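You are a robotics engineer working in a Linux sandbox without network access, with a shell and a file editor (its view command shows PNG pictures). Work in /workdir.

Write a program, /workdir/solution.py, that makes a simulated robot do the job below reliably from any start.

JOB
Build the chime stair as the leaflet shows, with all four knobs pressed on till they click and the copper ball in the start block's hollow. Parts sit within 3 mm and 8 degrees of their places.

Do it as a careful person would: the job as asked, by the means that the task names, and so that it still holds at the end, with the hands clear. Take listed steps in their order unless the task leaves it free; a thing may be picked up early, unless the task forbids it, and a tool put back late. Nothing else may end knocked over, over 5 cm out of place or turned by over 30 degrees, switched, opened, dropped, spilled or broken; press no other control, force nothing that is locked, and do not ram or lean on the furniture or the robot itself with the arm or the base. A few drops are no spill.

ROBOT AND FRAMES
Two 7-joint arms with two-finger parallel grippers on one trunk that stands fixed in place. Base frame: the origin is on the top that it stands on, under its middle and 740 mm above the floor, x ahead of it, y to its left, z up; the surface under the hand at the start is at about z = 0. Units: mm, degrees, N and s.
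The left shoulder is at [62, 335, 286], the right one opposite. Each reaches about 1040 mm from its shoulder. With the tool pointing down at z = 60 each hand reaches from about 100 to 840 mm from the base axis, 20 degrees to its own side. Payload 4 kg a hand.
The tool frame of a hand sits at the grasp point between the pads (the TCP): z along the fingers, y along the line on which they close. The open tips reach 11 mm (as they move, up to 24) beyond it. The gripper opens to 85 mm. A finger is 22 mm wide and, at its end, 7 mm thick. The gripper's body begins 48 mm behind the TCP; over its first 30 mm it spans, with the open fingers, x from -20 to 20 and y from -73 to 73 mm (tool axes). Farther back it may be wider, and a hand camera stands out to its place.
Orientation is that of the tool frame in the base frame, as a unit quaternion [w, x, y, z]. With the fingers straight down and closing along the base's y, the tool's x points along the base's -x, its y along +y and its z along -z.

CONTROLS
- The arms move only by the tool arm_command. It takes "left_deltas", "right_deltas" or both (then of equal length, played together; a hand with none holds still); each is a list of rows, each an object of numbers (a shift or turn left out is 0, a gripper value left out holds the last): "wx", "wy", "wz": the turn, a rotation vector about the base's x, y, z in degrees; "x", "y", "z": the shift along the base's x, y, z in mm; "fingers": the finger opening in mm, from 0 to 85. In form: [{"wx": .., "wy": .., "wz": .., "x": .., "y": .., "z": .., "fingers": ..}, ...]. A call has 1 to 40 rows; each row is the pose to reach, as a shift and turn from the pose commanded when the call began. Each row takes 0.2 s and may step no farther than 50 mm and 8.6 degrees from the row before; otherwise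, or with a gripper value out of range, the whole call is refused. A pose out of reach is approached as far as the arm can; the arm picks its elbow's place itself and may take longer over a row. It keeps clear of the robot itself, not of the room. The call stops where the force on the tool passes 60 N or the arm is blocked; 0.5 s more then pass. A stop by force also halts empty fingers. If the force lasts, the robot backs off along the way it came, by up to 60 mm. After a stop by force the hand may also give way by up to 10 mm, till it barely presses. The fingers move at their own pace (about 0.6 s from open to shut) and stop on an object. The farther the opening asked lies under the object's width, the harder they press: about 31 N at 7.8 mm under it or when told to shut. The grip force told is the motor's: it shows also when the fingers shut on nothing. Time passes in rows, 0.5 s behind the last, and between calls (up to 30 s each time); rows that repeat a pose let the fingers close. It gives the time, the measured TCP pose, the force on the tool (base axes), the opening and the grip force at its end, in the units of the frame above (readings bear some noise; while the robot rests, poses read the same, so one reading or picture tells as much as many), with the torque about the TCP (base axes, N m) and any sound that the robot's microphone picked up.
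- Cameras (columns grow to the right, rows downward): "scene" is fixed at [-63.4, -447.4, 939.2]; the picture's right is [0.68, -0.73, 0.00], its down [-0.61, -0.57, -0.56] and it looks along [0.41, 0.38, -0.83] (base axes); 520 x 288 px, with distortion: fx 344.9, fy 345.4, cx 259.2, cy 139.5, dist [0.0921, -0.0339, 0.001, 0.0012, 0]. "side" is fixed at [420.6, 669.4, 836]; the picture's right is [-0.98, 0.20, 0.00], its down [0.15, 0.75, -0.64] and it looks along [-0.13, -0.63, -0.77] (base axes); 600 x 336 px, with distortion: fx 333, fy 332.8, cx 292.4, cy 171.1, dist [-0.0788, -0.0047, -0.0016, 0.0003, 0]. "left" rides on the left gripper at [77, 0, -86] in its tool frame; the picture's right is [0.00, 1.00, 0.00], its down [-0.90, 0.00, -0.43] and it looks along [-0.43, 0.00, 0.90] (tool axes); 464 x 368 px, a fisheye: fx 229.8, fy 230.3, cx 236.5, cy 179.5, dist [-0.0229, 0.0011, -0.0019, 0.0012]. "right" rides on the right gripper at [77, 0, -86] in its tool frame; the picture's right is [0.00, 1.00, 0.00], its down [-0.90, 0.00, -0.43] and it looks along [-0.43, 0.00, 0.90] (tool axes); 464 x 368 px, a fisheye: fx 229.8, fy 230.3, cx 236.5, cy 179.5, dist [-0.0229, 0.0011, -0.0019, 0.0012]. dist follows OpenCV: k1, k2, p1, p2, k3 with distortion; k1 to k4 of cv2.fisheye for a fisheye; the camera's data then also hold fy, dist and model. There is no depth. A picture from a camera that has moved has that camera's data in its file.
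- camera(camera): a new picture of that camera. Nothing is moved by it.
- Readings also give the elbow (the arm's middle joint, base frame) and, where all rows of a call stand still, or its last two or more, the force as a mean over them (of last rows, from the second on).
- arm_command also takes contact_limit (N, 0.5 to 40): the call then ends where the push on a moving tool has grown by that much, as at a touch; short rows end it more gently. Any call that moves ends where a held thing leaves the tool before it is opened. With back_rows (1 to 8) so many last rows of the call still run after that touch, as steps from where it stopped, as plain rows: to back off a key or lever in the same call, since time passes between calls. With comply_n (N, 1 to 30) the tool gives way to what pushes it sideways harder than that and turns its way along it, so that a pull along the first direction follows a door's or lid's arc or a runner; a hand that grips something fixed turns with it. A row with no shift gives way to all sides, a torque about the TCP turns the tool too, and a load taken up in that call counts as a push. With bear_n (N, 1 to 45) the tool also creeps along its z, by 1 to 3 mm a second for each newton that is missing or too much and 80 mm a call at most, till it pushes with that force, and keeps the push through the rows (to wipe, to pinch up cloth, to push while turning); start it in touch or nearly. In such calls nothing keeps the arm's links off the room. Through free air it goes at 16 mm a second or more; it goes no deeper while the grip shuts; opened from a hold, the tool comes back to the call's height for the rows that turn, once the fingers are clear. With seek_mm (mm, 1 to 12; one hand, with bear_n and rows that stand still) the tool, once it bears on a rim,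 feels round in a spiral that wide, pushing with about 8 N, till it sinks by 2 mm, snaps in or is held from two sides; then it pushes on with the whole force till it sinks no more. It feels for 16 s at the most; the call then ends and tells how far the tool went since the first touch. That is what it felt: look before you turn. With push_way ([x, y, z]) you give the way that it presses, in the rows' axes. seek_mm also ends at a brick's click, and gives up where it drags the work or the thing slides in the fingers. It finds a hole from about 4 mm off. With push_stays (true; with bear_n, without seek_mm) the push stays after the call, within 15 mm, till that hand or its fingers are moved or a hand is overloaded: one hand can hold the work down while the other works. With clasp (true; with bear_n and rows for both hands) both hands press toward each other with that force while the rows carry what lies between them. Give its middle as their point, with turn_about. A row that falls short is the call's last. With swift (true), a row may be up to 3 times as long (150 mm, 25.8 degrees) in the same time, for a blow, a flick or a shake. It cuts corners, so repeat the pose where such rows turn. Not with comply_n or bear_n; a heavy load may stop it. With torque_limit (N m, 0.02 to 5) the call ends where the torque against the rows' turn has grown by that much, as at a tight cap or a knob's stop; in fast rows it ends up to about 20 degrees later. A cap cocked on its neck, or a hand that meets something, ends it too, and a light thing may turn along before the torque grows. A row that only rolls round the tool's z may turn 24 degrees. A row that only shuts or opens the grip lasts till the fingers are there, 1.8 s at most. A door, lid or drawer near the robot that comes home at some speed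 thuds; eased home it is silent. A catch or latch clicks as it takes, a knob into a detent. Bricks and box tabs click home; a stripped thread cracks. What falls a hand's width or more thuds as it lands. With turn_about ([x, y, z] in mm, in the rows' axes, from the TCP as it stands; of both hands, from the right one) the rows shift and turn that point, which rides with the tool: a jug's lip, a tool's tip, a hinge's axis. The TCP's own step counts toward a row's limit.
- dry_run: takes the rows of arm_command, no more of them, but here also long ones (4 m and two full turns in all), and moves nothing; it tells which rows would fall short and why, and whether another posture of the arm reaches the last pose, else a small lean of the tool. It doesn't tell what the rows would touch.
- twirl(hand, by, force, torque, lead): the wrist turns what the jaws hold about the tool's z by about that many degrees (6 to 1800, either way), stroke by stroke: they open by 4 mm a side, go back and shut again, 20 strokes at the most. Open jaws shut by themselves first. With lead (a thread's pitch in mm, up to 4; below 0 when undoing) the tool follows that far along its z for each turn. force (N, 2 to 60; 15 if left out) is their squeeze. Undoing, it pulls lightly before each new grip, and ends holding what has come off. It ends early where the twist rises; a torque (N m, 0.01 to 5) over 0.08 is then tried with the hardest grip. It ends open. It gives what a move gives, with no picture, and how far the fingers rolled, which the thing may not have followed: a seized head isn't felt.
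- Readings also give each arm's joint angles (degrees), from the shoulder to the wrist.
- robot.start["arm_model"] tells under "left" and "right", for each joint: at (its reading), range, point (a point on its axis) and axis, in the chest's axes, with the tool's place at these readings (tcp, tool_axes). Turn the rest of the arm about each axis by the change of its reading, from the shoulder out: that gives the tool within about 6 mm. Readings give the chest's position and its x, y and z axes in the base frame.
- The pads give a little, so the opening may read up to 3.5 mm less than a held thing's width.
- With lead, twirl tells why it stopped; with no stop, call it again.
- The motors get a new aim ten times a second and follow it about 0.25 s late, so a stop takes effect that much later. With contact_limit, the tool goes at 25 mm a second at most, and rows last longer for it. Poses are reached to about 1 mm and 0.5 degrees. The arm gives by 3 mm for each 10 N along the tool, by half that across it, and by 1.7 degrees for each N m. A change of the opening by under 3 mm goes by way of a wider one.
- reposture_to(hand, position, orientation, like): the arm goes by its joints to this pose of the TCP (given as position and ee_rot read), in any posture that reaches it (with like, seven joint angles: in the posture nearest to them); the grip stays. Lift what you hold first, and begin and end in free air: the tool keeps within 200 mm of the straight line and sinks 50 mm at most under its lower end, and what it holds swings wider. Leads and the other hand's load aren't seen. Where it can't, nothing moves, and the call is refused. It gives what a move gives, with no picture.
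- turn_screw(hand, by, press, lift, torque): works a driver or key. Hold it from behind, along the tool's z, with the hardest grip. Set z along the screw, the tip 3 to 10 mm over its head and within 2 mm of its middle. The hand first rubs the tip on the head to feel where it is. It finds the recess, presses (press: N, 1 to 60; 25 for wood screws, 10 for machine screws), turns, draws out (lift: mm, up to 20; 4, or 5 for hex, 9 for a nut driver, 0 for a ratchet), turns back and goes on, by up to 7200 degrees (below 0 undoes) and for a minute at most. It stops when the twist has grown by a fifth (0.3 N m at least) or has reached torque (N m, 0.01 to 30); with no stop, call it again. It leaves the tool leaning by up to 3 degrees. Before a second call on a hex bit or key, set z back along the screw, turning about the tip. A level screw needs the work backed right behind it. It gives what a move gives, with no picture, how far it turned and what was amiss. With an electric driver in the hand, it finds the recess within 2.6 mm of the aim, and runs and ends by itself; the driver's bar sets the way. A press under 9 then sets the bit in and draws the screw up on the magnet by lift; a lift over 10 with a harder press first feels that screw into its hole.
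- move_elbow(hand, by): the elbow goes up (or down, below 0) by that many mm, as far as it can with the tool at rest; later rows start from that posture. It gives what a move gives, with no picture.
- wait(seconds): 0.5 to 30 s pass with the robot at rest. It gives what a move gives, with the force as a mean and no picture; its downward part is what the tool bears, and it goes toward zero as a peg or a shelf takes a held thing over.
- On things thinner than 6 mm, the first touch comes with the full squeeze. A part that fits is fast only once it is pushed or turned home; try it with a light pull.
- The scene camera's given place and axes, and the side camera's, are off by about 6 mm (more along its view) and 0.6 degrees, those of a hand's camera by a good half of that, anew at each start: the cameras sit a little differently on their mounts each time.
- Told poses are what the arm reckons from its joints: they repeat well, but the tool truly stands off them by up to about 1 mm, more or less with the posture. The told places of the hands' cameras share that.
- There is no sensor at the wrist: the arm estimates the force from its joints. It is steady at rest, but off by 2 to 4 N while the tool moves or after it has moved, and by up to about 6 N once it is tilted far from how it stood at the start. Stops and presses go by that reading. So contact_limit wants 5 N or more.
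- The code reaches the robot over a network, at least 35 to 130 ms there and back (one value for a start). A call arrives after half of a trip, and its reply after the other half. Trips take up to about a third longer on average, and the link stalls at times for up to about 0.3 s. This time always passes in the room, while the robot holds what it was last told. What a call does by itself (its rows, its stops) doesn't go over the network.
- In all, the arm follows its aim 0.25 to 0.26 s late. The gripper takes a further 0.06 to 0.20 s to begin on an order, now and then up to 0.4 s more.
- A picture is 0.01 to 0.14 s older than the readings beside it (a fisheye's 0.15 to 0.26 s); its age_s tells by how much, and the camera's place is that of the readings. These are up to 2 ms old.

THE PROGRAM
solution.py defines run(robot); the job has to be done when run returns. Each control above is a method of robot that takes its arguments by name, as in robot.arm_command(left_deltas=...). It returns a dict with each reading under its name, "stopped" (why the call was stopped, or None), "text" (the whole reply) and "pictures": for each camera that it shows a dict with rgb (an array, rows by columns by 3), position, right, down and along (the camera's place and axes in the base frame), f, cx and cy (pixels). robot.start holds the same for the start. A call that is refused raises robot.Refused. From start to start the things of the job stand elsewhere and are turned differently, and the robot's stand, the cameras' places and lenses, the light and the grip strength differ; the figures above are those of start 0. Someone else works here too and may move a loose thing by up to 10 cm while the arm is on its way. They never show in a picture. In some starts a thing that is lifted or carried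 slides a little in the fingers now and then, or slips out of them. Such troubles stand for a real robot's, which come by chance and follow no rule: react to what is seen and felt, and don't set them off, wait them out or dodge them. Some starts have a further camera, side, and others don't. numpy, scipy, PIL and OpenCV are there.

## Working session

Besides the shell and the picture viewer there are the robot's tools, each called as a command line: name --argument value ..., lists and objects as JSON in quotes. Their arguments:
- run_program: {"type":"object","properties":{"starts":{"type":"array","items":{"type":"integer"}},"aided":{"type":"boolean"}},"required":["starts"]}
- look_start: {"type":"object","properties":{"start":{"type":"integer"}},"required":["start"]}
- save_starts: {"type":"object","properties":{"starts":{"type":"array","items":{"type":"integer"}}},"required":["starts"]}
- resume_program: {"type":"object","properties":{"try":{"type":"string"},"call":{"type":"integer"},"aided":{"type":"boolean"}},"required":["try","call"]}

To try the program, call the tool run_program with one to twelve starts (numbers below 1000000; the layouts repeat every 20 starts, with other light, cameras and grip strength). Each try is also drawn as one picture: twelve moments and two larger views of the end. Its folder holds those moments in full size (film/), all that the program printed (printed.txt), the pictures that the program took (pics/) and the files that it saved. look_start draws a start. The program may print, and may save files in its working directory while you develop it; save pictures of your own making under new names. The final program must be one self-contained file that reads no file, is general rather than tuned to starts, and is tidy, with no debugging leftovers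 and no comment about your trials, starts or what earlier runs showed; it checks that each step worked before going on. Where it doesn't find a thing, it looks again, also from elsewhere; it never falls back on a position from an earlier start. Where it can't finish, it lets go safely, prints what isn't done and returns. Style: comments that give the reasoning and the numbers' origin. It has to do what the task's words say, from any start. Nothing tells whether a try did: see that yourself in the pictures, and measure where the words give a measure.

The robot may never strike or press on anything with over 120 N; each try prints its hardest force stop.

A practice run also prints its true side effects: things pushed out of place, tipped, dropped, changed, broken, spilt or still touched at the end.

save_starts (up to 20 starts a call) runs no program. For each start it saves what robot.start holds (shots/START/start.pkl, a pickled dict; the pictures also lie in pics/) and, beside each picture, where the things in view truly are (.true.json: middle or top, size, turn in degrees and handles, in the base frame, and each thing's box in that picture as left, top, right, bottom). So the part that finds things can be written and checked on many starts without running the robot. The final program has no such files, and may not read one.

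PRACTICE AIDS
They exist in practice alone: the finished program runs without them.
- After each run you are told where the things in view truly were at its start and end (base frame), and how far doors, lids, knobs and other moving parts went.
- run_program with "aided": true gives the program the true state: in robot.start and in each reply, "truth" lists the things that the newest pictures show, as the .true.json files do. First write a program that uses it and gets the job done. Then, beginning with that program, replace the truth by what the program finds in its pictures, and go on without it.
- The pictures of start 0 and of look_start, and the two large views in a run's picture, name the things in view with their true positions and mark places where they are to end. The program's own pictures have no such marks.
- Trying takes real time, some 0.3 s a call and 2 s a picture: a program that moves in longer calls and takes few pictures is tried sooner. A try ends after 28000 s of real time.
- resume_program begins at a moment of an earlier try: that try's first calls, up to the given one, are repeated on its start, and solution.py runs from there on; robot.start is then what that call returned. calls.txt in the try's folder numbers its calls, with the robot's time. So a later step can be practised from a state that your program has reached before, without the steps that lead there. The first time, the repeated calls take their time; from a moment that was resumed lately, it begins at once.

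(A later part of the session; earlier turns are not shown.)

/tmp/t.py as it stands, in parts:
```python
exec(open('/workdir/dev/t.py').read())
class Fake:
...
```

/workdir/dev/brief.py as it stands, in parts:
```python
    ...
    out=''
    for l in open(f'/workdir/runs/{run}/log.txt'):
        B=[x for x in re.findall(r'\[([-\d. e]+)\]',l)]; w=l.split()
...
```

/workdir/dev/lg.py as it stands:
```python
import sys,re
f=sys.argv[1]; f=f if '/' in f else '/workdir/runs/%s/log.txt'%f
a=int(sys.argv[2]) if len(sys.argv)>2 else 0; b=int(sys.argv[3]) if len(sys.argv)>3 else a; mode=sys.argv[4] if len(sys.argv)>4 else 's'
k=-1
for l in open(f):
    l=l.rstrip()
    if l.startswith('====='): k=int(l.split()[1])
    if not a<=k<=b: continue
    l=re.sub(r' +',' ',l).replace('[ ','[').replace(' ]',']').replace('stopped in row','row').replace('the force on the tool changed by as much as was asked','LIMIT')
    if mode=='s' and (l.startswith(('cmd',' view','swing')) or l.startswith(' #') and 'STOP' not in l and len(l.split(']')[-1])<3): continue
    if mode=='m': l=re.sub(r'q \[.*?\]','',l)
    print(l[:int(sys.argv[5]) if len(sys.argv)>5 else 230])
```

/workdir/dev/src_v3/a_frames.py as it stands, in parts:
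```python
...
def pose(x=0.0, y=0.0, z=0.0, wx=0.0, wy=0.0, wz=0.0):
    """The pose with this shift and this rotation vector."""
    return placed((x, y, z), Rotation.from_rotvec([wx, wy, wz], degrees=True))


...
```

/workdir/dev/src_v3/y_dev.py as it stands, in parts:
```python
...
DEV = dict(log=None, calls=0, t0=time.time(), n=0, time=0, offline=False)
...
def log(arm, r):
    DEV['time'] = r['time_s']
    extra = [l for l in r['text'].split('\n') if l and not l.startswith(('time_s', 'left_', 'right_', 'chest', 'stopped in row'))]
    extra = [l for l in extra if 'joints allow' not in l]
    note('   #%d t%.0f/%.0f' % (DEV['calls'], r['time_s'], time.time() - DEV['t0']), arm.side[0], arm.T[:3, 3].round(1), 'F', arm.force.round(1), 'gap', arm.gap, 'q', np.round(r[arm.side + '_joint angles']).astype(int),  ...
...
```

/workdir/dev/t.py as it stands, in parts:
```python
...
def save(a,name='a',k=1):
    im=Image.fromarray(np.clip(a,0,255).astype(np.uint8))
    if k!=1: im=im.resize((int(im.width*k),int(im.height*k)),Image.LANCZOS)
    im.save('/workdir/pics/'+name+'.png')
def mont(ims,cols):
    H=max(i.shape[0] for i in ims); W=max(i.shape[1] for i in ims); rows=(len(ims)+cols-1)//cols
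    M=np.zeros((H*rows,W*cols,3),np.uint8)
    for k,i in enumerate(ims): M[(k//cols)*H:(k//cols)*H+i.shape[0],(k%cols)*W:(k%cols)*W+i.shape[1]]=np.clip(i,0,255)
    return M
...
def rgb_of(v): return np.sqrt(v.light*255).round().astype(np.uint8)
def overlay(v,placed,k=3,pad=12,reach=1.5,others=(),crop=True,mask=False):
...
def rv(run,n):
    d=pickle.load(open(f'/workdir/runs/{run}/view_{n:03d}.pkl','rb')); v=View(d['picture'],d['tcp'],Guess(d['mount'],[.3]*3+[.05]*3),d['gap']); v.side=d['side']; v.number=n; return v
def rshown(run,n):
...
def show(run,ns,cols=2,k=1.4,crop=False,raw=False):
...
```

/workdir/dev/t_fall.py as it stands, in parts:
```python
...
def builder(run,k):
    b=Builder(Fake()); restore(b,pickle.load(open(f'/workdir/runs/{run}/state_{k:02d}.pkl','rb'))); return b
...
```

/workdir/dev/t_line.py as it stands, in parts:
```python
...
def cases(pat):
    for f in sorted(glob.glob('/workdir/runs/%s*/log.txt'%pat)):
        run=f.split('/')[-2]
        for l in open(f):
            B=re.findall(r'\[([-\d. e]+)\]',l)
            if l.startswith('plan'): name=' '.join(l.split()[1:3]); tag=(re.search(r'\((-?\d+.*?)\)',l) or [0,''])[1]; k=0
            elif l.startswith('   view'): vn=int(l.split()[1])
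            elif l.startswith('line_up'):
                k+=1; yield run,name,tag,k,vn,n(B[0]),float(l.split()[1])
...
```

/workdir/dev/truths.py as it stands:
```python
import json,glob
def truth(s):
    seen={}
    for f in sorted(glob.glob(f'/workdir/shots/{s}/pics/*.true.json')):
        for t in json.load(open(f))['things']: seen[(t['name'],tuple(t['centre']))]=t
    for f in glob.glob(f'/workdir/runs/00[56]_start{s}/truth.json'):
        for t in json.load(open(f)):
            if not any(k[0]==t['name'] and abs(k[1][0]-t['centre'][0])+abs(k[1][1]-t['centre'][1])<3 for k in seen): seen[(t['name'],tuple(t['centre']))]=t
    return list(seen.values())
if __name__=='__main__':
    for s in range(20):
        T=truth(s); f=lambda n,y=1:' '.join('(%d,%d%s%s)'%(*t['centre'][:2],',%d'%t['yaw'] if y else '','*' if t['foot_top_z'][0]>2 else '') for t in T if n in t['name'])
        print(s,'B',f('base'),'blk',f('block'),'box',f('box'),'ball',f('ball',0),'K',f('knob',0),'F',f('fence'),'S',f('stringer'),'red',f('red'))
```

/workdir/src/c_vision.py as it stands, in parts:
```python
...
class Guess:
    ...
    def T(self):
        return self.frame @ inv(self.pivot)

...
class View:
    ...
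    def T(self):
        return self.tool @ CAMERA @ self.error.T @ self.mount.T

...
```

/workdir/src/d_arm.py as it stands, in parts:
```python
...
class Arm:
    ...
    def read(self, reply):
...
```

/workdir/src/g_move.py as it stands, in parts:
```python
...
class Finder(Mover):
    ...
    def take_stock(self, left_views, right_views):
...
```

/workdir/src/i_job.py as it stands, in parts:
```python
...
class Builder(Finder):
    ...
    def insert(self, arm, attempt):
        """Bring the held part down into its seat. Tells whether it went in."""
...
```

```bash
cd /workdir; cat > /tmp/s.py <<'E'
exec(open('/workdir/dev/t.py').read())
ims=[]
for run,ns in (('014_start55',[2,3,11]),('014_start59',[2,3,18])):
    for n in ns:
        v=rv(run,n); im=cv2.resize(rgb_of(v),None,fx=1.25,fy=1.25,interpolation=cv2.INTER_CUBIC); cv2.putText(im,run[-2:]+':%d'%n,(4,16),0,.6,(255,0,255),2); ims.append(im)
save(mont(ims,3))
E
python3 /tmp/s.py; for f in runs/01[134]_*/log.txt; do echo -n "$(echo $f | cut -c6-16 | sed 's/start//') "; grep -c "^spot fence" $f; done | tr '\n' ' '
```

```text
011_20 1 011_21 1 011_22 1 011_23 1 011_24 1 011_25 9 011_26 1 011_27 1 011_28 1 011_29 1 011_30 1 011_31 1 013_40 1 013_41 1 013_42 1 013_43 1 013_44 1 013_45 1 014_51 1 014_52 2 014_53 1 014_54 1 014_55 3 014_56 1 014_57 1 014_58 1 014_59 13 014_62 7 014_63 7 014_68 1 
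```

View /workdir/pics/a.png

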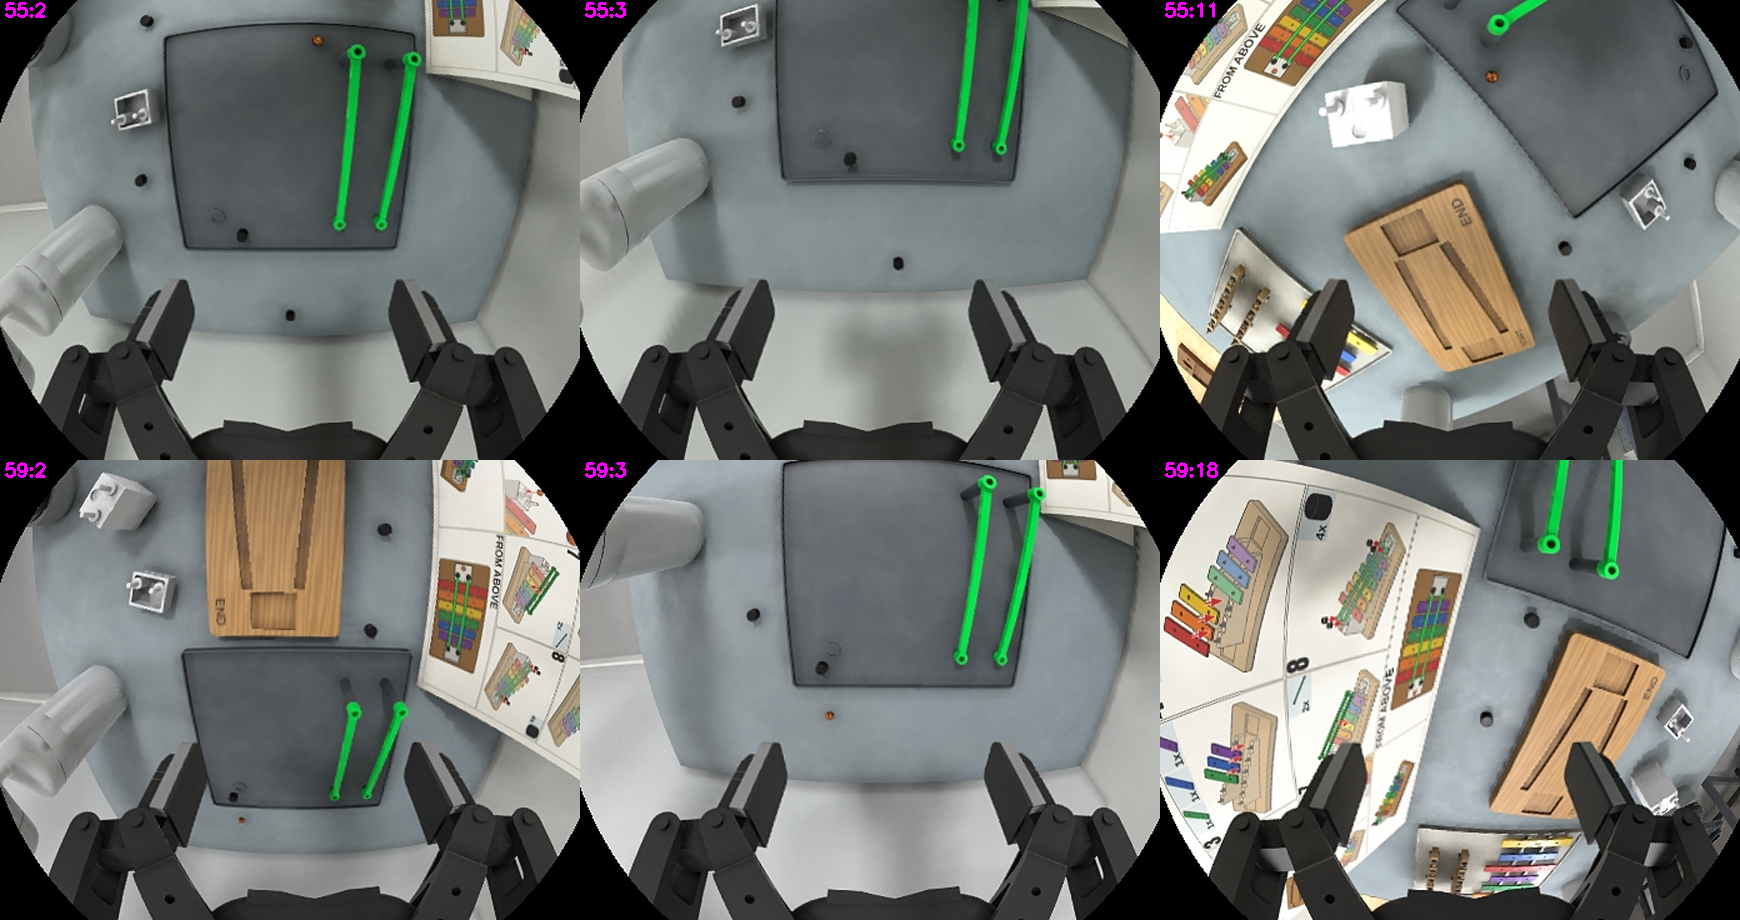

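```bash
cd /workdir; cat dev/truths.py; ls shots; python3 - <<'E'
import sys; sys.path.insert(0,'/workdir/dev')
from truths import truth
print(truth(14))
E
sed -n 1,66p runs/014_start54/log.txt | grep -E "view|swing" | cut -c1-80 | tr '\n' ' '
```

```text
import json,glob
def truth(s):
    seen={}
    for f in sorted(glob.glob(f'/workdir/shots/{s}/pics/*.true.json')):
        for t in json.load(open(f))['things']: seen[(t['name'],tuple(t['centre']))]=t
    for f in glob.glob(f'/workdir/runs/00[56]_start{s}/truth.json'):
        for t in json.load(open(f)):
            if not any(k[0]==t['name'] and abs(k[1][0]-t['centre'][0])+abs(k[1][1]-t['centre'][1])<3 for k in seen): seen[(t['name'],tuple(t['centre']))]=t
    return list(seen.values())
if __name__=='__main__':
    for s in range(20):
        T=truth(s); f=lambda n,y=1:' '.join('(%d,%d%s%s)'%(*t['centre'][:2],',%d'%t['yaw'] if y else '','*' if t['foot_top_z'][0]>2 else '') for t in T if n in t['name'])
        print(s,'B',f('base'),'blk',f('block'),'box',f('box'),'ball',f('ball',0),'K',f('knob',0),'F',f('fence'),'S',f('stringer'),'red',f('red'))
0
1
10
11
12
13
14
15
16
17
18
19
2
3
4
5
6
7
8
9
[{'name': 'chime stair base', 'centre': [279.0, -31.0, 11.0], 'size': [270.0, 150.0, 22.0], 'yaw': -178.0, 'tilt': 0, 'foot_top_z': [0.0, 22.0], 'box': [251, 168, 307, 196]}, {'name': 'stepped stringer', 'centre': [395.0, 294.0, 42.0], 'size': [162.0, 12.0, 76.0], 'yaw': -80.0, 'tilt': 0, 'foot_top_z': [4.0, 80.0], 'box': [220, 200, 236, 225]}, {'name': 'stepped stringer', 'centre': [448.0, 304.0, 42.0], 'size': [162.0, 12.0, 76.0], 'yaw': -80.0, 'tilt': 0, 'foot_top_z': [4.0, 80.0], 'box': [210, 198, 226, 223]}, {'name': 'start block', 'centre': [176.0, -201.0, 53.0], 'size': [44.0, 50.0, 106.0], 'yaw': -38.0, 'tilt': 0, 'foot_top_z':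 [0.0, 107.0], 'box': [304, 156, 316, 176]}, {'name': 'end box', 'centre': [203.0, -528.0, 25.0], 'size': [42.0, 50.0, 50.0], 'yaw': -124.0, 'tilt': 0, 'foot_top_z': [0.0, 50.0], 'box': [322, 136, 330, 146]}, {'name': 'red chime bar', 'centre': [279.0, 249.0, 16.0], 'size': [22.0, 150.0, 5.0], 'yaw': -80.0, 'tilt': 0, 'foot_top_z': [13.0, 18.0], 'box': [239, 209, 269, 218]}, {'name': 'orange chime bar', 'centre': [254.0, 397.0, 16.0], 'size': [22.0, 142.0, 5.0], 'yaw': -80.0, 'tilt': 0, 'foot_top_z': [13.0, 18.0], 'box': [227, 229, 258, 239]}, {'name': 'yellow chime bar', 'centre': [296.0, 150.0, 16.0], 'size': [22.0, 134.0, 5.0], 'yaw': -80.0, 'tilt': 0, 'foot_top_z': [13.0, 18.0], 'box': [247, 198, 273, 205]}, {'name': 'green chime bar', 'centre': [262.0, 348.0, 16.0], 'size': [22.0, 122.0, 5.0], 'yaw': -80.0, 'tilt': 0, 'foot_top_z': [13.0, 18.0], 'box': [233, 223, 259, 231]}, {'name': 'blue chime bar', 'centre': [288.0, 200.0, 16.0], 'size': [22.0, 116.0, 5.0], 'yaw': -80.0, 'tilt': 0, 'foot_top_z': [13.0, 18.0], 'box': [246, 204, 269, 211]}, {'name': 'purple chime bar', 'centre': [271.0, 298.0, 16.0], 'size': [22.0, 106.0, 5.0], 'yaw': -80.0, 'tilt': 0, 'foot_top_z': [13.0, 18.0], 'box': [240, 216, 261, 224]}, {'name': 'copper ball', 'centre': [460.0, -73.0, 6.0], 'size': [13.0, 13.0, 13.0], 'yaw': 162.0, 'tilt': 0, 'foot_top_z': [0.0, 13.0]}, {'name': 'sloping fence', 'centre': [427.0, -360.0, 46.0], 'size': [211.0, 15.0, 71.0], 'yaw': -90.0, 'tilt': 0, 'foot_top_z': [10.0, 81.0], 'box': [279, 138, 291, 145]}, {'name': 'sloping fence', 'centre': [481.0, -360.0, 46.0], 'size': [211.0, 15.0, 71.0], 'yaw': -90.0, 'tilt': 0, 'foot_top_z': [10.0, 81.0]}, {'name': 'push-on knob', 'centre': [313.0, -337.0, 11.0], 'size': [15.0, 15.0, 13.0], 'yaw': 57.0, 'tilt': 0, 'foot_top_z':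 [4.0, 17.0]}, {'name': 'push-on knob', 'centre': [176.0, -284.0, 7.0], 'size': [15.0, 15.0, 13.0], 'yaw': 107.0, 'tilt': 0, 'foot_top_z': [0.0, 13.0]}]
swing [370. 230. 260.] -90 [ 18.   6.   0. 110.  -0.  65.  72.] swing [ 370. -230.  260.] 90 [ 18.   6.   0. 110.   0.  65.  72.]    view 1    view 2 swing [ 330. -393.  260.] 90 [-13.  -1.   0. 117.  -0.  64. 103.]    view 3 swing [294. 145. 151.] -132 [ 38.  12.   0. 126.  -0.  41.  94.] swing [281. -33. 165.] -174 [ 59.  25.   0. 103.   0.  52. 115.]    view 4 swing [281. -33. 165.] -59 [ 59.  25.   0. 103.  -0.  52.   0.]    view 5 swing [281. -33. 165.] 56 [  59.   25.    0.  103.    0.   52. -115.]    view 6 swing [331. 215. 151.] -17 [ 23.  12.   0. 127.   0.  41.  -6.] swing [370. 400. 260.] -90 [-13.   5.   0. 111.   0.  64. 103.] swing [ 291. -244.  151.] 129 [ 20.   7.   0. 134.   0.  39. 109.] swing [278. -31. 165.] 169 [ 54.  19.   0. 113.  -0.  48. 115.]    view 7 swing [278. -31. 165.] 54 [ 54.  19.   0. 113.   0.  48.   0.]    view 8 swing [278. -31. 165.] -61 [  54.   19.    0.  113.   -0.   48. -115.]    view 9 swing [ 291. -243.  151.] 14 [ 21.   7.   0. 134.   0.  39.  -6.] swing [ 330. -391.  260.] 90 [-13.  -1.   0. 117.  -0.  64. 103.]    view 10 
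```

```bash
cd /workdir; cat > dev/t_stock.py <<'E'
exec(open('/workdir/dev/t_fall.py').read().split('cases=')[0])
import re,os,io
def knobs(lay):
    out=[]
    for f in glob.glob('/workdir/runs/01[0134]_*/log.txt'):
        if int(f.split('start')[1].split('/')[0])%20!=lay: continue
        for l in open(f):
            if l.startswith('sight knob') and float(l.split()[2])>.6 and '[' in l:
                p=np.array([float(x) for x in re.findall(r'\[([-\d. e]+)\]',l)[1].split()][:2])
                if all(norm(p-q)>6 for q in out): out.append(p)
    return out
def stock(run,verbose=False):
    b=builder(run,0); sc=b.scene; sc.fixtures=sc.fixtures[:3]; sc.trays=[]
    for p in sc.parts: p.T=None; p.last_seen=pose(350)
    txt=open(f'/workdir/runs/{run}/log.txt').read(); last=int(re.findall(r'view (\d+)',txt[:txt.index('spot stringer')])[-1])
    V=[rv(run,n) for n in range(1,last+1)]
    for v in V: v.mount=b.arms[v.side=='right'].mount
    buf=io.StringIO(); DEV['log']=buf; DEV['offline']=True
    b.take_stock([v for v in V if v.side=='left'],[v for v in V if v.side=='right'])
    if verbose: print(buf.getvalue())
    return b,buf.getvalue()
NAMES={'stringer':'stringer','fence':'fence','knob':'knob','ball':'ball','start block':'start block','end box':'end box'}
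if __name__=='__main__':
  runs=[r.split('/')[-1] for a in sys.argv[1:] if a!='v' for r in sorted(glob.glob('/workdir/runs/'+a+'*'))]
  for run in runs:
    t0=time.time(); lay=int(run.split('start')[1])%20; b,txt=stock(run,'v' in sys.argv); T=truth(lay); out=[]
    shares={}
    for m in re.finditer(r'\(\(?([\d.]+)\)?, \[([-\d.]+), ([-\d.]+),',txt): shares[(round(float(m[2])),round(float(m[3])))]=float(m[1])
    low=[]
    for p in b.scene.parts:
        if p.T is None: out.append('MISS '+p.name); continue
        s=min(shares.items(),key=lambda e:norm(np.array(e[0])-p.T[:2,3]))[1]
        key=NAMES.get(p.name,p.name.split()[0]+' chime'); cands=[np.array(t['centre'][:2]) for t in T if key in t['name']]+(knobs(lay) if p.name=='knob' else [])
        d=min([norm(c-p.T[:2,3]) for c in cands],default=-1)
        if d>7: out.append('WRONG %s %.2f %s d%.0f'%(p.name,s,p.T[:2,3].round(),d))
        elif s<.66: low.append('%s %.2f'%(p.name,s))
    print(run,out,'low:',low,'trays',len(b.scene.trays),'%.0fs'%(time.time()-t0),flush=True)
E
(python3 dev/t_stock.py 011 > /tmp/a.txt 2>&1 &  python3 dev/t_stock.py 013 014 > /tmp/b.txt 2>&1; wait); cat /tmp/a.txt /tmp/b.txt
```

```text
Still running in the background as job /tmp/bash_jobs.1000/9bc3ec598b5e (pid 7991).
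```

```bash
sleep 60; cat /tmp/a.txt /tmp/b.txt
```

```text
011_start20 [] low: [] trays 2 74s
011_start21 [] low: [] trays 2 75s
011_start22 [] low: [] trays 2 78s
011_start23 ['MISS fence'] low: [] trays 2 63s
011_start24 ['WRONG ball 0.68 [250.  87.] d338'] low: ['fence 0.63'] trays 2 53s
011_start25 ['WRONG knob 0.90 [ 263. -559.] d60'] low: ['stringer 0.65'] trays 2 52s
011_start26 ['WRONG knob 0.79 [ 343. -365.] d70'] low: [] trays 2 58s
011_start27 [] low: ['start block 0.65'] trays 2 62s
011_start28 [] low: [] trays 2 66s
011_start29 [] low: [] trays 2 62s
013_start40 [] low: ['start block 0.58', 'end box 0.57'] trays 2 76s
Traceback (most recent call last):
  File "/workdir/dev/t_stock.py", line 26, in <module>
    t0=time.time(); lay=int(run.split('start')[1])%20; b,txt=stock(run,'v' in sys.argv); T=truth(lay); out=[]
                                                             ~~~~~^^^^^^^^^^^^^^^^^^^^^
  File "/workdir/dev/t_stock.py", line 13, in stock
    b=builder(run,0); sc=b.scene; sc.fixtures=sc.fixtures[:3]; sc.trays=[]
  File "<string>", line 6, in builder
FileNotFoundError: [Errno 2] No such file or directory: '/workdir/runs/013_start41/state_00.pkl'
```

```bash
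cd /workdir; cat /tmp/a.txt | tail -2; tail -5 runs/013_start41/log.txt | cut -c1-200; python3 dev/lg.py 014_start56 5 5 m 220 | grep -v -E "^cmd|^swing" | head -70
```

```text
011_start28 [] low: [] trays 2 66s
011_start29 [] low: [] trays 2 62s
swing [ 281. -262.  156.] 85 [ 22.   9.   0. 131.   5.  48.  59.]
   #487 t1086/1505 r [ 281.5 -262.2  156.3] F [-2.3 -1.7  0.2] gap 85.2 q [ 22   9   0 131   5  48  59]  
swing [ 330. -367.  260.] 90 [ -8.  -1.   0. 117.  -0.  64.  98.]
   #488 t1089/1508 r [ 330.  -367.4  260.3] F [-1.3  1.3  1.9] gap 85.2 q [  4  -2  12 118   0  64  98]  
END 1088.7 1508.2857546806335
===== 5 yellow bar call 202 t 354.8
plan yellow bar right 7.2 [0. 0. 23.05 127.28 -127.28 -0.] (-90, 0, 1) None
route 90818 [[226, 93, 156], [333, 423, 156], [370, 477, 260]]
 #203 t356/798 l [225.7 93.2 156.3] F [-0.2 -0.3 -2.4] gap 34.7 
 #204 t358/799 l [225.7 93.1 156.1] F [-1. -0.6 -1.8] gap 85.0 
 #205 t362/804 l [333.1 422.8 156.3] F [0.1 -0.8 0.1] gap 85.0 
 #206 t364/805 l [369.9 477.2 259.5] F [-0.7 -0.7 -1.8] gap 85.0 
route 113324 [[330, -330, 260], [315, -155, 151], [291, 256, 151]]
 #207 t365/807 r [330.3 -329.6 260.] F [-0.6 0.9 0.9] gap 35.5 
 #208 t368/809 r [315.6 -155.2 150.5] F [-0.2 -0.9 0.8] gap 35.5 
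 #209 t371/812 r [290.4 256.1 150.7] F [-0.3 -0.7 0.4] gap 35.5 
 #210 t372/813 r [290.7 255.9 151.] F [-0.5 -0.3 0.6] gap 35.5 
 view 36
sight yellow bar 0.9 [0.23 -1.26 0.24 0.02 -0. 0.19] [289.44 255.41 13.31 0.01 -0.01 -85.49]
 #212 t377/819 r [289.7 254.9 59.4] F [-0.7 1.3 1.7] gap 35.5 
 #213 t378/820 r [289.7 255.1 59.7] F [-0.7 1.4 1.] gap 35.5 
 view 37
sight yellow bar 0.91 [-0.23 0.02 -0.22 0. 0. 0.03] [289.45 255.64 13.09 0.01 -0.01 -85.46]
 #215 t379/822 r [288.9 256.2 57.4] F [-0.9 0.9 0.9] gap 35.5 
 #216 t382/824 r [289.9 254.9 36.] F [-0.4 1.3 1.9] gap 35.5 
 #217 t383/825 r [288.9 255.5 36.1] F [-0.3 1.4 0.8] gap 35.5 
 #218 t384/826 r [289. 255.5 36.1] F [-0.5 1.2 0.8] gap 21.8 
 #219 t386/828 r [288.9 255.7 52.] F [-0.7 0.5 -1.4] gap 21.8 
route 44409 [[289, 256, 65], [282, 209, 135], [270, 155, 135], [253, 97, 135]]
 #220 t387/830 r [289.1 255.3 65.2] F [-1.8 1.5 -0.4] gap 21.8 
 #221 t389/832 r [281.7 208.9 134.9] F [-0.6 0.9 -0.4] gap 13.3 
 #222 t390/834 r [281.8 208.9 134.8] F [-0.7 0.9 -0.4] gap 14.0 
 view 38
TROUBLE yellow bar it slipped out of the fingers
route 107839 [[282, 209, 151], [292, -175, 151], [330, -330, 260]]
 #224 t391/836 r [281.9 209. 135.] F [-1.1 -0.6 0.2] gap 14.0  STOP row 1 (right hand): the held thing left the tool; the commanded pose is now the
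TROUBLE yellow bar the hand caught on something
route 107831 [[282, 209, 151], [292, -175, 151], [330, -330, 260]]
 #225 t392/837 r [281.8 209.3 150.6] F [-1.1 0.9 0.5] gap 14.0 
 #226 t394/839 r [281.8 209.3 150.5] F [-0.7 0.9 0.7] gap 84.6 
 #227 t397/842 r [291.7 -175.3 150.9] F [-0.3 2.6 0.3] gap 84.6 
 #228 t400/844 r [330. -330.6 260.1] F [-1.5 2.7 -0.4] gap 84.6 
route 72801 [[370, 477, 260], [279, 324, 151], [282, 209, 210]]
 #229 t406/849 l [279.5 324. 150.6] F [0. -0.1 1.2] gap 85.0 
 #230 t412/853 l [282.4 208.4 210.1] F [-0.1 1.2 0.3] gap 85.0 
 #231 t413/854 l [282.4 208.5 210.] F [-0.5 1. 0.5] gap 85.0 
 view 39
glimpses [((0.87), array([279., 208., 11.])), ((0.87), array([279., 208., 10.])), ((0.86), array([279., 208., 10.])), ((0.71), array([278., 216., 38.])), ((0.7), array([280., 207., 11.]))]
route 30730 [[282, 208, 210], [392, 144, 210]]
 #233 t416/859 l [392.7 143.7 209.6] F [-0.9 0.3 1.5] gap 85.0 
 #234 t417/860 l [392.3 144. 209.9] F [-0.4 0.2 0.2] gap 85.0 
 view 40
locate yellow bar 0.93 [279.12 207.76 10.68] 9 (4, 4, 0.5, 0.15, 0.15, 4)
flips [((0.9), (0.22), 9), ((0.9), (0.01), 171), ((0.9), (-0.09), 171), ((0.9), (0.56), 9)]
plan yellow bar right 44.0 [0. -45.45 25.21 -125.42 125.42 4.01] 1 [487.7 47.7 0. -0. 0. 180.]
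route 82051 [[392, 144, 210], [343, 321, 151], [370, 477, 260]]
 #236 t427/873 l [342.3 320.3 150.2] F [0.3 -1. 0.4] gap 85.0 
 #237 t433/878 l [370.6 477.7 260.] F [0.1 -0.7 0.6] gap 85.0 
route 111237 [[330, -331, 260], [279, -172, 157], [234, 217, 157]]
 #238 t434/880 r [330.1 -330.1 259.8] F [-0.7 1.4 -0.2] gap 35.1 
 #239 t437/882 r [278. -171.9 156.9] F [-0.7 0.9 1.2] gap 35.1 
 #240 t440/884 r [233.4 216.8 157.2] F [-0.2 0. 1.1] gap 35.1 
 #241 t441/886 r [234.5 216.6 157.] F [-1.1 0.2 1.1] gap 35.1 
 view 41
locate yellow bar 0.93 [278.59 207.72 8.94] 9 (10, 10, 10, 6, 6, 6)
flips [((0.91), (0.26), 9), ((0.91), (0.01), 171), ((0.91), (-0.09), 171), ((0.91), (0.8), 9)]
sight yellow bar 1.0 [0.36 -0.32 -1.34 -0.41 0.45 -0.15] [278.63 208.14 6.6 6.07 9.4 -117.04]
 #243 t448/897 r [236.4 222.2 58.5] F [-1.4 1.4 1.6] gap 35.1 
 #244 t448/898 r [236.4 222.2 58.9] F [-1.7 1.5 1.1] gap 35.1 
 view 42
locate yellow bar 0.93 [278.56 208.23 8.66] 9 (4, 4, 0.5, 0.15, 0.15, 4)
flips [((0.9), (1.22), 9), ((0.9), (-0.09), 171), ((0.9), (0.01), 171), ((0.9), (0.41), 9)]
sight yellow bar 1.0 [-0.34 -0.2 -0.59 -0.02 0.01 -0.07] [278.61 208.62 6.08 6.06 9.43 -117.11]
TROUBLE yellow bar the fingers have no room
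TROUBLE yellow bar no way to take it was found
```

```bash
cd /workdir; cat > /tmp/s.py <<'E'
exec(open('/workdir/dev/t.py').read())
show('014_start56',[38,40,42],cols=3,k=1.25)
E
python3 /tmp/s.py; head -c 600 runs/013_start41/log.txt; ls runs/013_start41 | grep state
```

```text
   #0 t0/0 l [580.6   8.7 252.7] F [0. 0. 0.] gap 85.2 q [ 26  46 -15  48  11  87 143]  
   #0 t0/0 r [ 444.  -424.2  317.6] F [0. 0. 0.] gap 85.2 q [  32   18   62   92  -16   79 -148]  
swing [370. 230. 260.] -90 [ 18.   6.   0. 110.  -0.  65.  72.]
   #1 t4/4 l [369.8 230.1 260.2] F [ 0.6 -2.1 -0.1] gap 85.2 q [ 18   6   1 110   0  64  72]  
swing [ 370. -230.  260.] 90 [ 18.   6.   0. 110.   0.  65.  72.]
   #2 t16/13 r [ 369.8 -230.3  260.2] F [-2.3 -1.6  0.7] gap 85.2 q [ 18   6   1 110   0  65  72]  
   #3 t17/15 l [370.  230.  260.1] F [ 0.3  0.  -0.2] gap 85.2 q [ 18   6   1 110   0  state_08.pkl
state_09.pkl
state_11.pkl
state_12.pkl
state_13.pkl
state_15.pkl
```

View /workdir/pics/a.png

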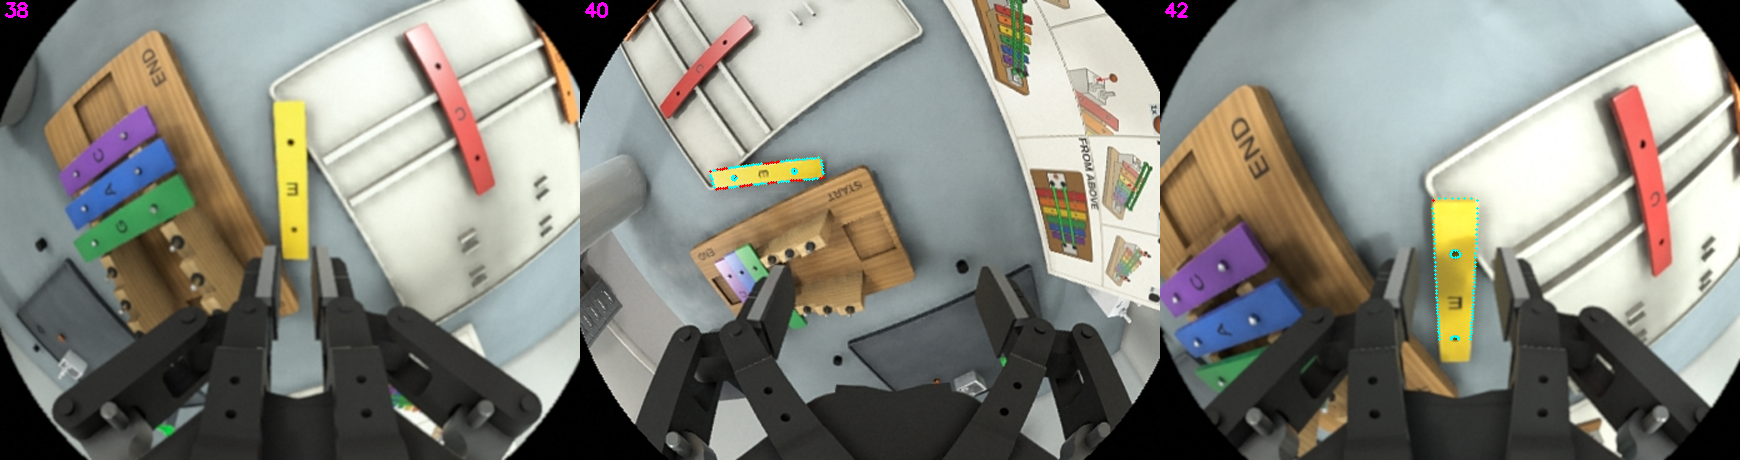

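```bash
cd /workdir; python3 dev/lg.py 014_start53 12 12 s 170 | head -50; for s in 53 58 63; do grep -E "inspect ball" runs/014_start$s/log.txt | tail -1; grep -E "^   view" runs/014_start$s/log.txt | tail -1; done; python3 -c "import mujoco" ; python3 -c "import pybullet"; cat dev/x_drop.py
```

```text
===== 12 fence call 470 t 811.0
plan fence right 0.8 [13.44 0. 42.43 180. 0. 0.] (0, 0, 14) None
route 68615 [[232, 4, 166], [429, -313, 164]]
sight fence 0.6 [-0.11 -1.43 0.1 -0. 0.01 -0.08] [427.9 -299.63 10.37 -0.03 -0.02 -89.93]
sight fence 0.58 [0.31 -0.4 -0. 0. -0. 0.09] [427.51 -299.94 10.37 -0.03 -0.02 -89.84]
route 70892 [[427, -313, 88], [400, -253, 88], [364, -202, 85], [320, -161, 85], [312, -94, 117], [286, -27, 130], [244, 37, 130]]
stair 0.66 [0.08 -0.31 -0.23 0.16 0.06 -0.08]
line_up 0.44 load [-0.03 -0.08 17.05 -0. -6.81 0.04] off [-2.59 0.82 28.84 -0.12 6.66 -0.08]
stair 0.63 [-0.16 -0.33 -0.17 0.13 -0.01 0.17]
line_up 0.46 load [-1.96 -0.08 16.57 -0.01 -5.89 0.04] off [-2.12 0.13 27.65 0.05 -0.76 0.21]
aligned [-0.24 0.2 23.55 -0.16 -0.26 -0.38] end 0
 #497 t848/1404 r [241.9 35.6 107.5] F [1. -0.8 -0.8] gap 7.9 q [69 28 3 113 6 37 -71] STOP row 20 (right hand): LIMIT; the
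descended [-0.72 -0.04 4.75 -0.16 0.2 -0.38]
stair 0.67 [0.12 -0.89 -0.87 0.05 0.04 -0.07]
line_up 0.51 load [-1.74 -0.02 17. -0.05 -6.99 0.12] off [-1.05 -0.03 5.42 -0.03 1.26 -0.26]
aligned [0.18 0.18 23.84 -0.15 -0.12 0.18] end 0
 #502 t856/1419 r [240.9 35.8 107.9] F [0.4 -0.8 1.9] gap 7.9 q [71 27 4 114 7 36 -72] STOP row 19 (right hand): LIMIT; the
descended [-0.94 1.01 5.48 0.08 0.1 0.2]
stair 0.64 [-0.1 1.12 -0.52 0.06 -0. 0.]
line_up 0.48 load [-1.49 -0.01 14.97 -0.04 -3.64 0.12] off [0.82 0.01 6.44 0.09 -3.24 0.22]
aligned [-0.12 -0.06 23.6 -0.13 -0.33 -0.05] end 0
descended [1.38 0.52 -0.84 -0.13 -1.02 -0.16]
 #511 t873/1451 r [229.5 36.4 121.4] F [-1.2 -0.7 2.6] gap 0.0 q [68 26 1 112 4 41 -70] STOP row 8 (right hand): LIMIT; the
felt [0.56 0.5 10.03] [-1.2 -0.7 2.6]
TROUBLE fence it is not seated
route 10436 [[229, 36, 177], [230, 36, 210]]
glimpses [((0.85), array([242., 37., 89.])), ((0.74), array([241., 42., 55.])), ((0.73), array([239., 38., 79.])), ((0.71), array([235., 37., 88.])), ((0.7), array([231.,
route 32496 [[230, 36, 210], [299, 153, 210]]
locate fence 0.89 [242.94 36.89 87.94] 5 (10, 10, 10, 6, 6, 6)
flips [((0.88), (1.4), 5), ((0.68), (-0.02), 90), ((0.69), (1.22), 152), ((0.67), (0.03), 85), ((0.87), (1.26), 175), ((0.68), (-0.09), 95), ((0.7), (1.13), 28), ((0.68),
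plan fence right 0.7 [13.44 0. 42.43 180. 0. 0.] (0, 0, 14) None
route 28933 [[300, 153, 210], [256, 35, 166]]
locate fence 0.94 [242.88 36.88 87.93] 5 (4, 4, 0.5, 0.15, 0.15, 4)
flips [((0.91), (1.72), 5), ((0.74), (-0.0), 88), ((0.77), (1.57), 152), ((0.71), (0.03), 85), ((0.9), (1.57), 175), ((0.72), (-0.09), 95), ((0.77), (1.48), 28), ((0.72),
sight fence 1.0 [-0.05 -0.01 -0.02 -0.01 -0. 0.] [245.63 37.93 52.56 1.7 -4.44 -0.12]
locate fence 0.95 [242.84 36.74 87.81] 5 (4, 4, 0.5, 0.15, 0.15, 4)
flips [((0.92), (1.51), 5), ((0.74), (0.01), 88), ((0.79), (1.38), 152), ((0.73), (0.03), 85), ((0.92), (1.37), 175), ((0.72), (-0.09), 95), ((0.79), (1.29), 28), ((0.73)
sight fence 1.0 [-0.08 -0.16 -0.18 -0.03 0.07 -0.01] [245.57 37.78 52.37 1.68 -4.38 -0.13]
route 8209 [[256, 37, 136], [244, 36, 136]]
stair 0.64 [-0.11 -0.14 -0.8 0.22 -0.08 -0.12]
line_up 0.81 load [0.33 0.02 1.19 -0.02 0.21 0.21] off [0.51 0.33 49.24 -0.16 -0.17 -0.03]
stair 0.64 [-0.04 -0.11 -0.92 0.13 -0.05 0.01]
line_up 0.81 load [0.28 0.05 1.03 -0.02 0.4 0.16] off [0.43 -0. 28.09 -0.1 -0.39 0.01]
aligned [0.61 0.42 23.39 0.19 0.43 -0.08] end 8.1
descended [0.5 0.49 8.99 0.19 0.43 -0.08]
 #547 t930/1536 r [230.7 36. 110.8] F [-1.2 -1.3 0.9] gap 0.0 q [63 28 -1 111 -1 41 -63] STOP row 16 (right hand): LIMIT; the
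felt [-0.05 0.43 0.39] [-1.2 -1.3 0.9]
stair 0.64 [0.16 0.14 -0.83 0.18 -0.05 0.03]
inspect fence 0.82 [0.63 0.44 0.01 -0. 0. 0.04]
inspect ball 0.69 [-0.37  0.47  0.02 -0.05 -0.16 -0.  ]
   view 105
inspect ball 0.75 [-0.17  0.56 -0.79 -0.06 -0.08 -0.  ]
   view 99
inspect ball 0.75 [ 0.6  -0.23  0.22  0.02  0.26  0.  ]
   view 105
# deliberate drops, then the normal recovery. Even starts: stringers and bars; odd: the rest.
def drop_test(b):
    s = b.scene; b.survey(); seed = int(abs(s.base[0, 3]) * 1000) % 99991; rng = np.random.default_rng(seed)
    todo = CONFIG['todo'][min(CONFIG['todo'], key=lambda y: abs(y - b.left.robot.start['left_position'][0]))] if 'todo' in CONFIG else None
    todo = todo or ([0, 1, 2, 3] if seed % 2 else [8, 9, 11, 12, 13, 15]); done = set(); plain = Builder.build_in
    def build_in(b, arm):
        part = arm.load; k = s.parts.index(part)
        if k in done: return plain(b, arm)
        done.add(k); grip = part.grip; stops = s.free_places(part, part.rests[0])[:200]; solids = b.obstacles(arm)
        for _ in range(400):
            S = levelled(stops[rng.integers(len(stops))], 0)
            lean = 0 if k == 10 else rng.uniform(55, 85)
            a = rng.choice([0, 90, 180, 270]) + rng.normal(0, 8)
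            if isinstance(part, (Stringer, Fence)): a = rng.choice([0, 180]) + rng.normal(0, 8); lean -= 15
            if isinstance(part, Bar): a = rng.choice([90, 270]) + rng.normal(0, 8)
            T = S @ pose(0, 0, 0, *lean * spoke(a)) @ inv(part.held)
            sk = np.vstack([hand_shape(85).skin, apply(part.held, part.shape.skin)])
            T = raised(T, rng.uniform(22, 40) - apply(T, sk)[:, 2].min())
            if arm.room(T, 85, solids, 15) >= 15: break
        else: return plain(b, arm)
        b.travel(arm, T); part.last_seen, part.strayed = arm.T @ part.held, True; note('DROP', k, numbers(part.last_seen))
        arm.load = None; arm.fingers(min(85, grip.width + 30)); part.last_seen = pose(*part.last_seen[:3, 3], wz=heading(S))
        raise Trouble('dropped on purpose')
    Builder.build_in = build_in
    for k in todo:
        checkpoint(b, s.parts[k])
        try: b.install(s.parts[k])
        except Trouble as t:
            note('GAVE UP', k, t)
            if k in (0, 1, 8, 9, 11, 12): break
Builder.build = drop_testTraceback (most recent call last):
  File "<string>", line 1, in <module>
    import pybullet
ModuleNotFoundError: No module named 'pybullet'
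```

```bash
cd /workdir; cat > /tmp/s.py <<'E'
exec(open('/workdir/dev/t.py').read())
import re
ims=[]
for run in ('014_start53','014_start58','014_start63'):
    n=int(re.findall(r'view (\d+)',open(f'/workdir/runs/{run}/log.txt').read())[-1]); ims.append(cv2.resize(rgb_of(rv(run,n)),None,fx=1.25,fy=1.25,interpolation=cv2.INTER_CUBIC))
for n in (76,79,80):
    v=rv('014_start53',n)
    try: P,O=rshown('014_start53',n); ims.append(overlay(v,P,k=1.25,others=O,crop=False))
    except Exception: ims.append(cv2.resize(rgb_of(v),None,fx=1.25,fy=1.25))
save(mont(ims,3))
E
python3 /tmp/s.py
```

```text
(no output)
```

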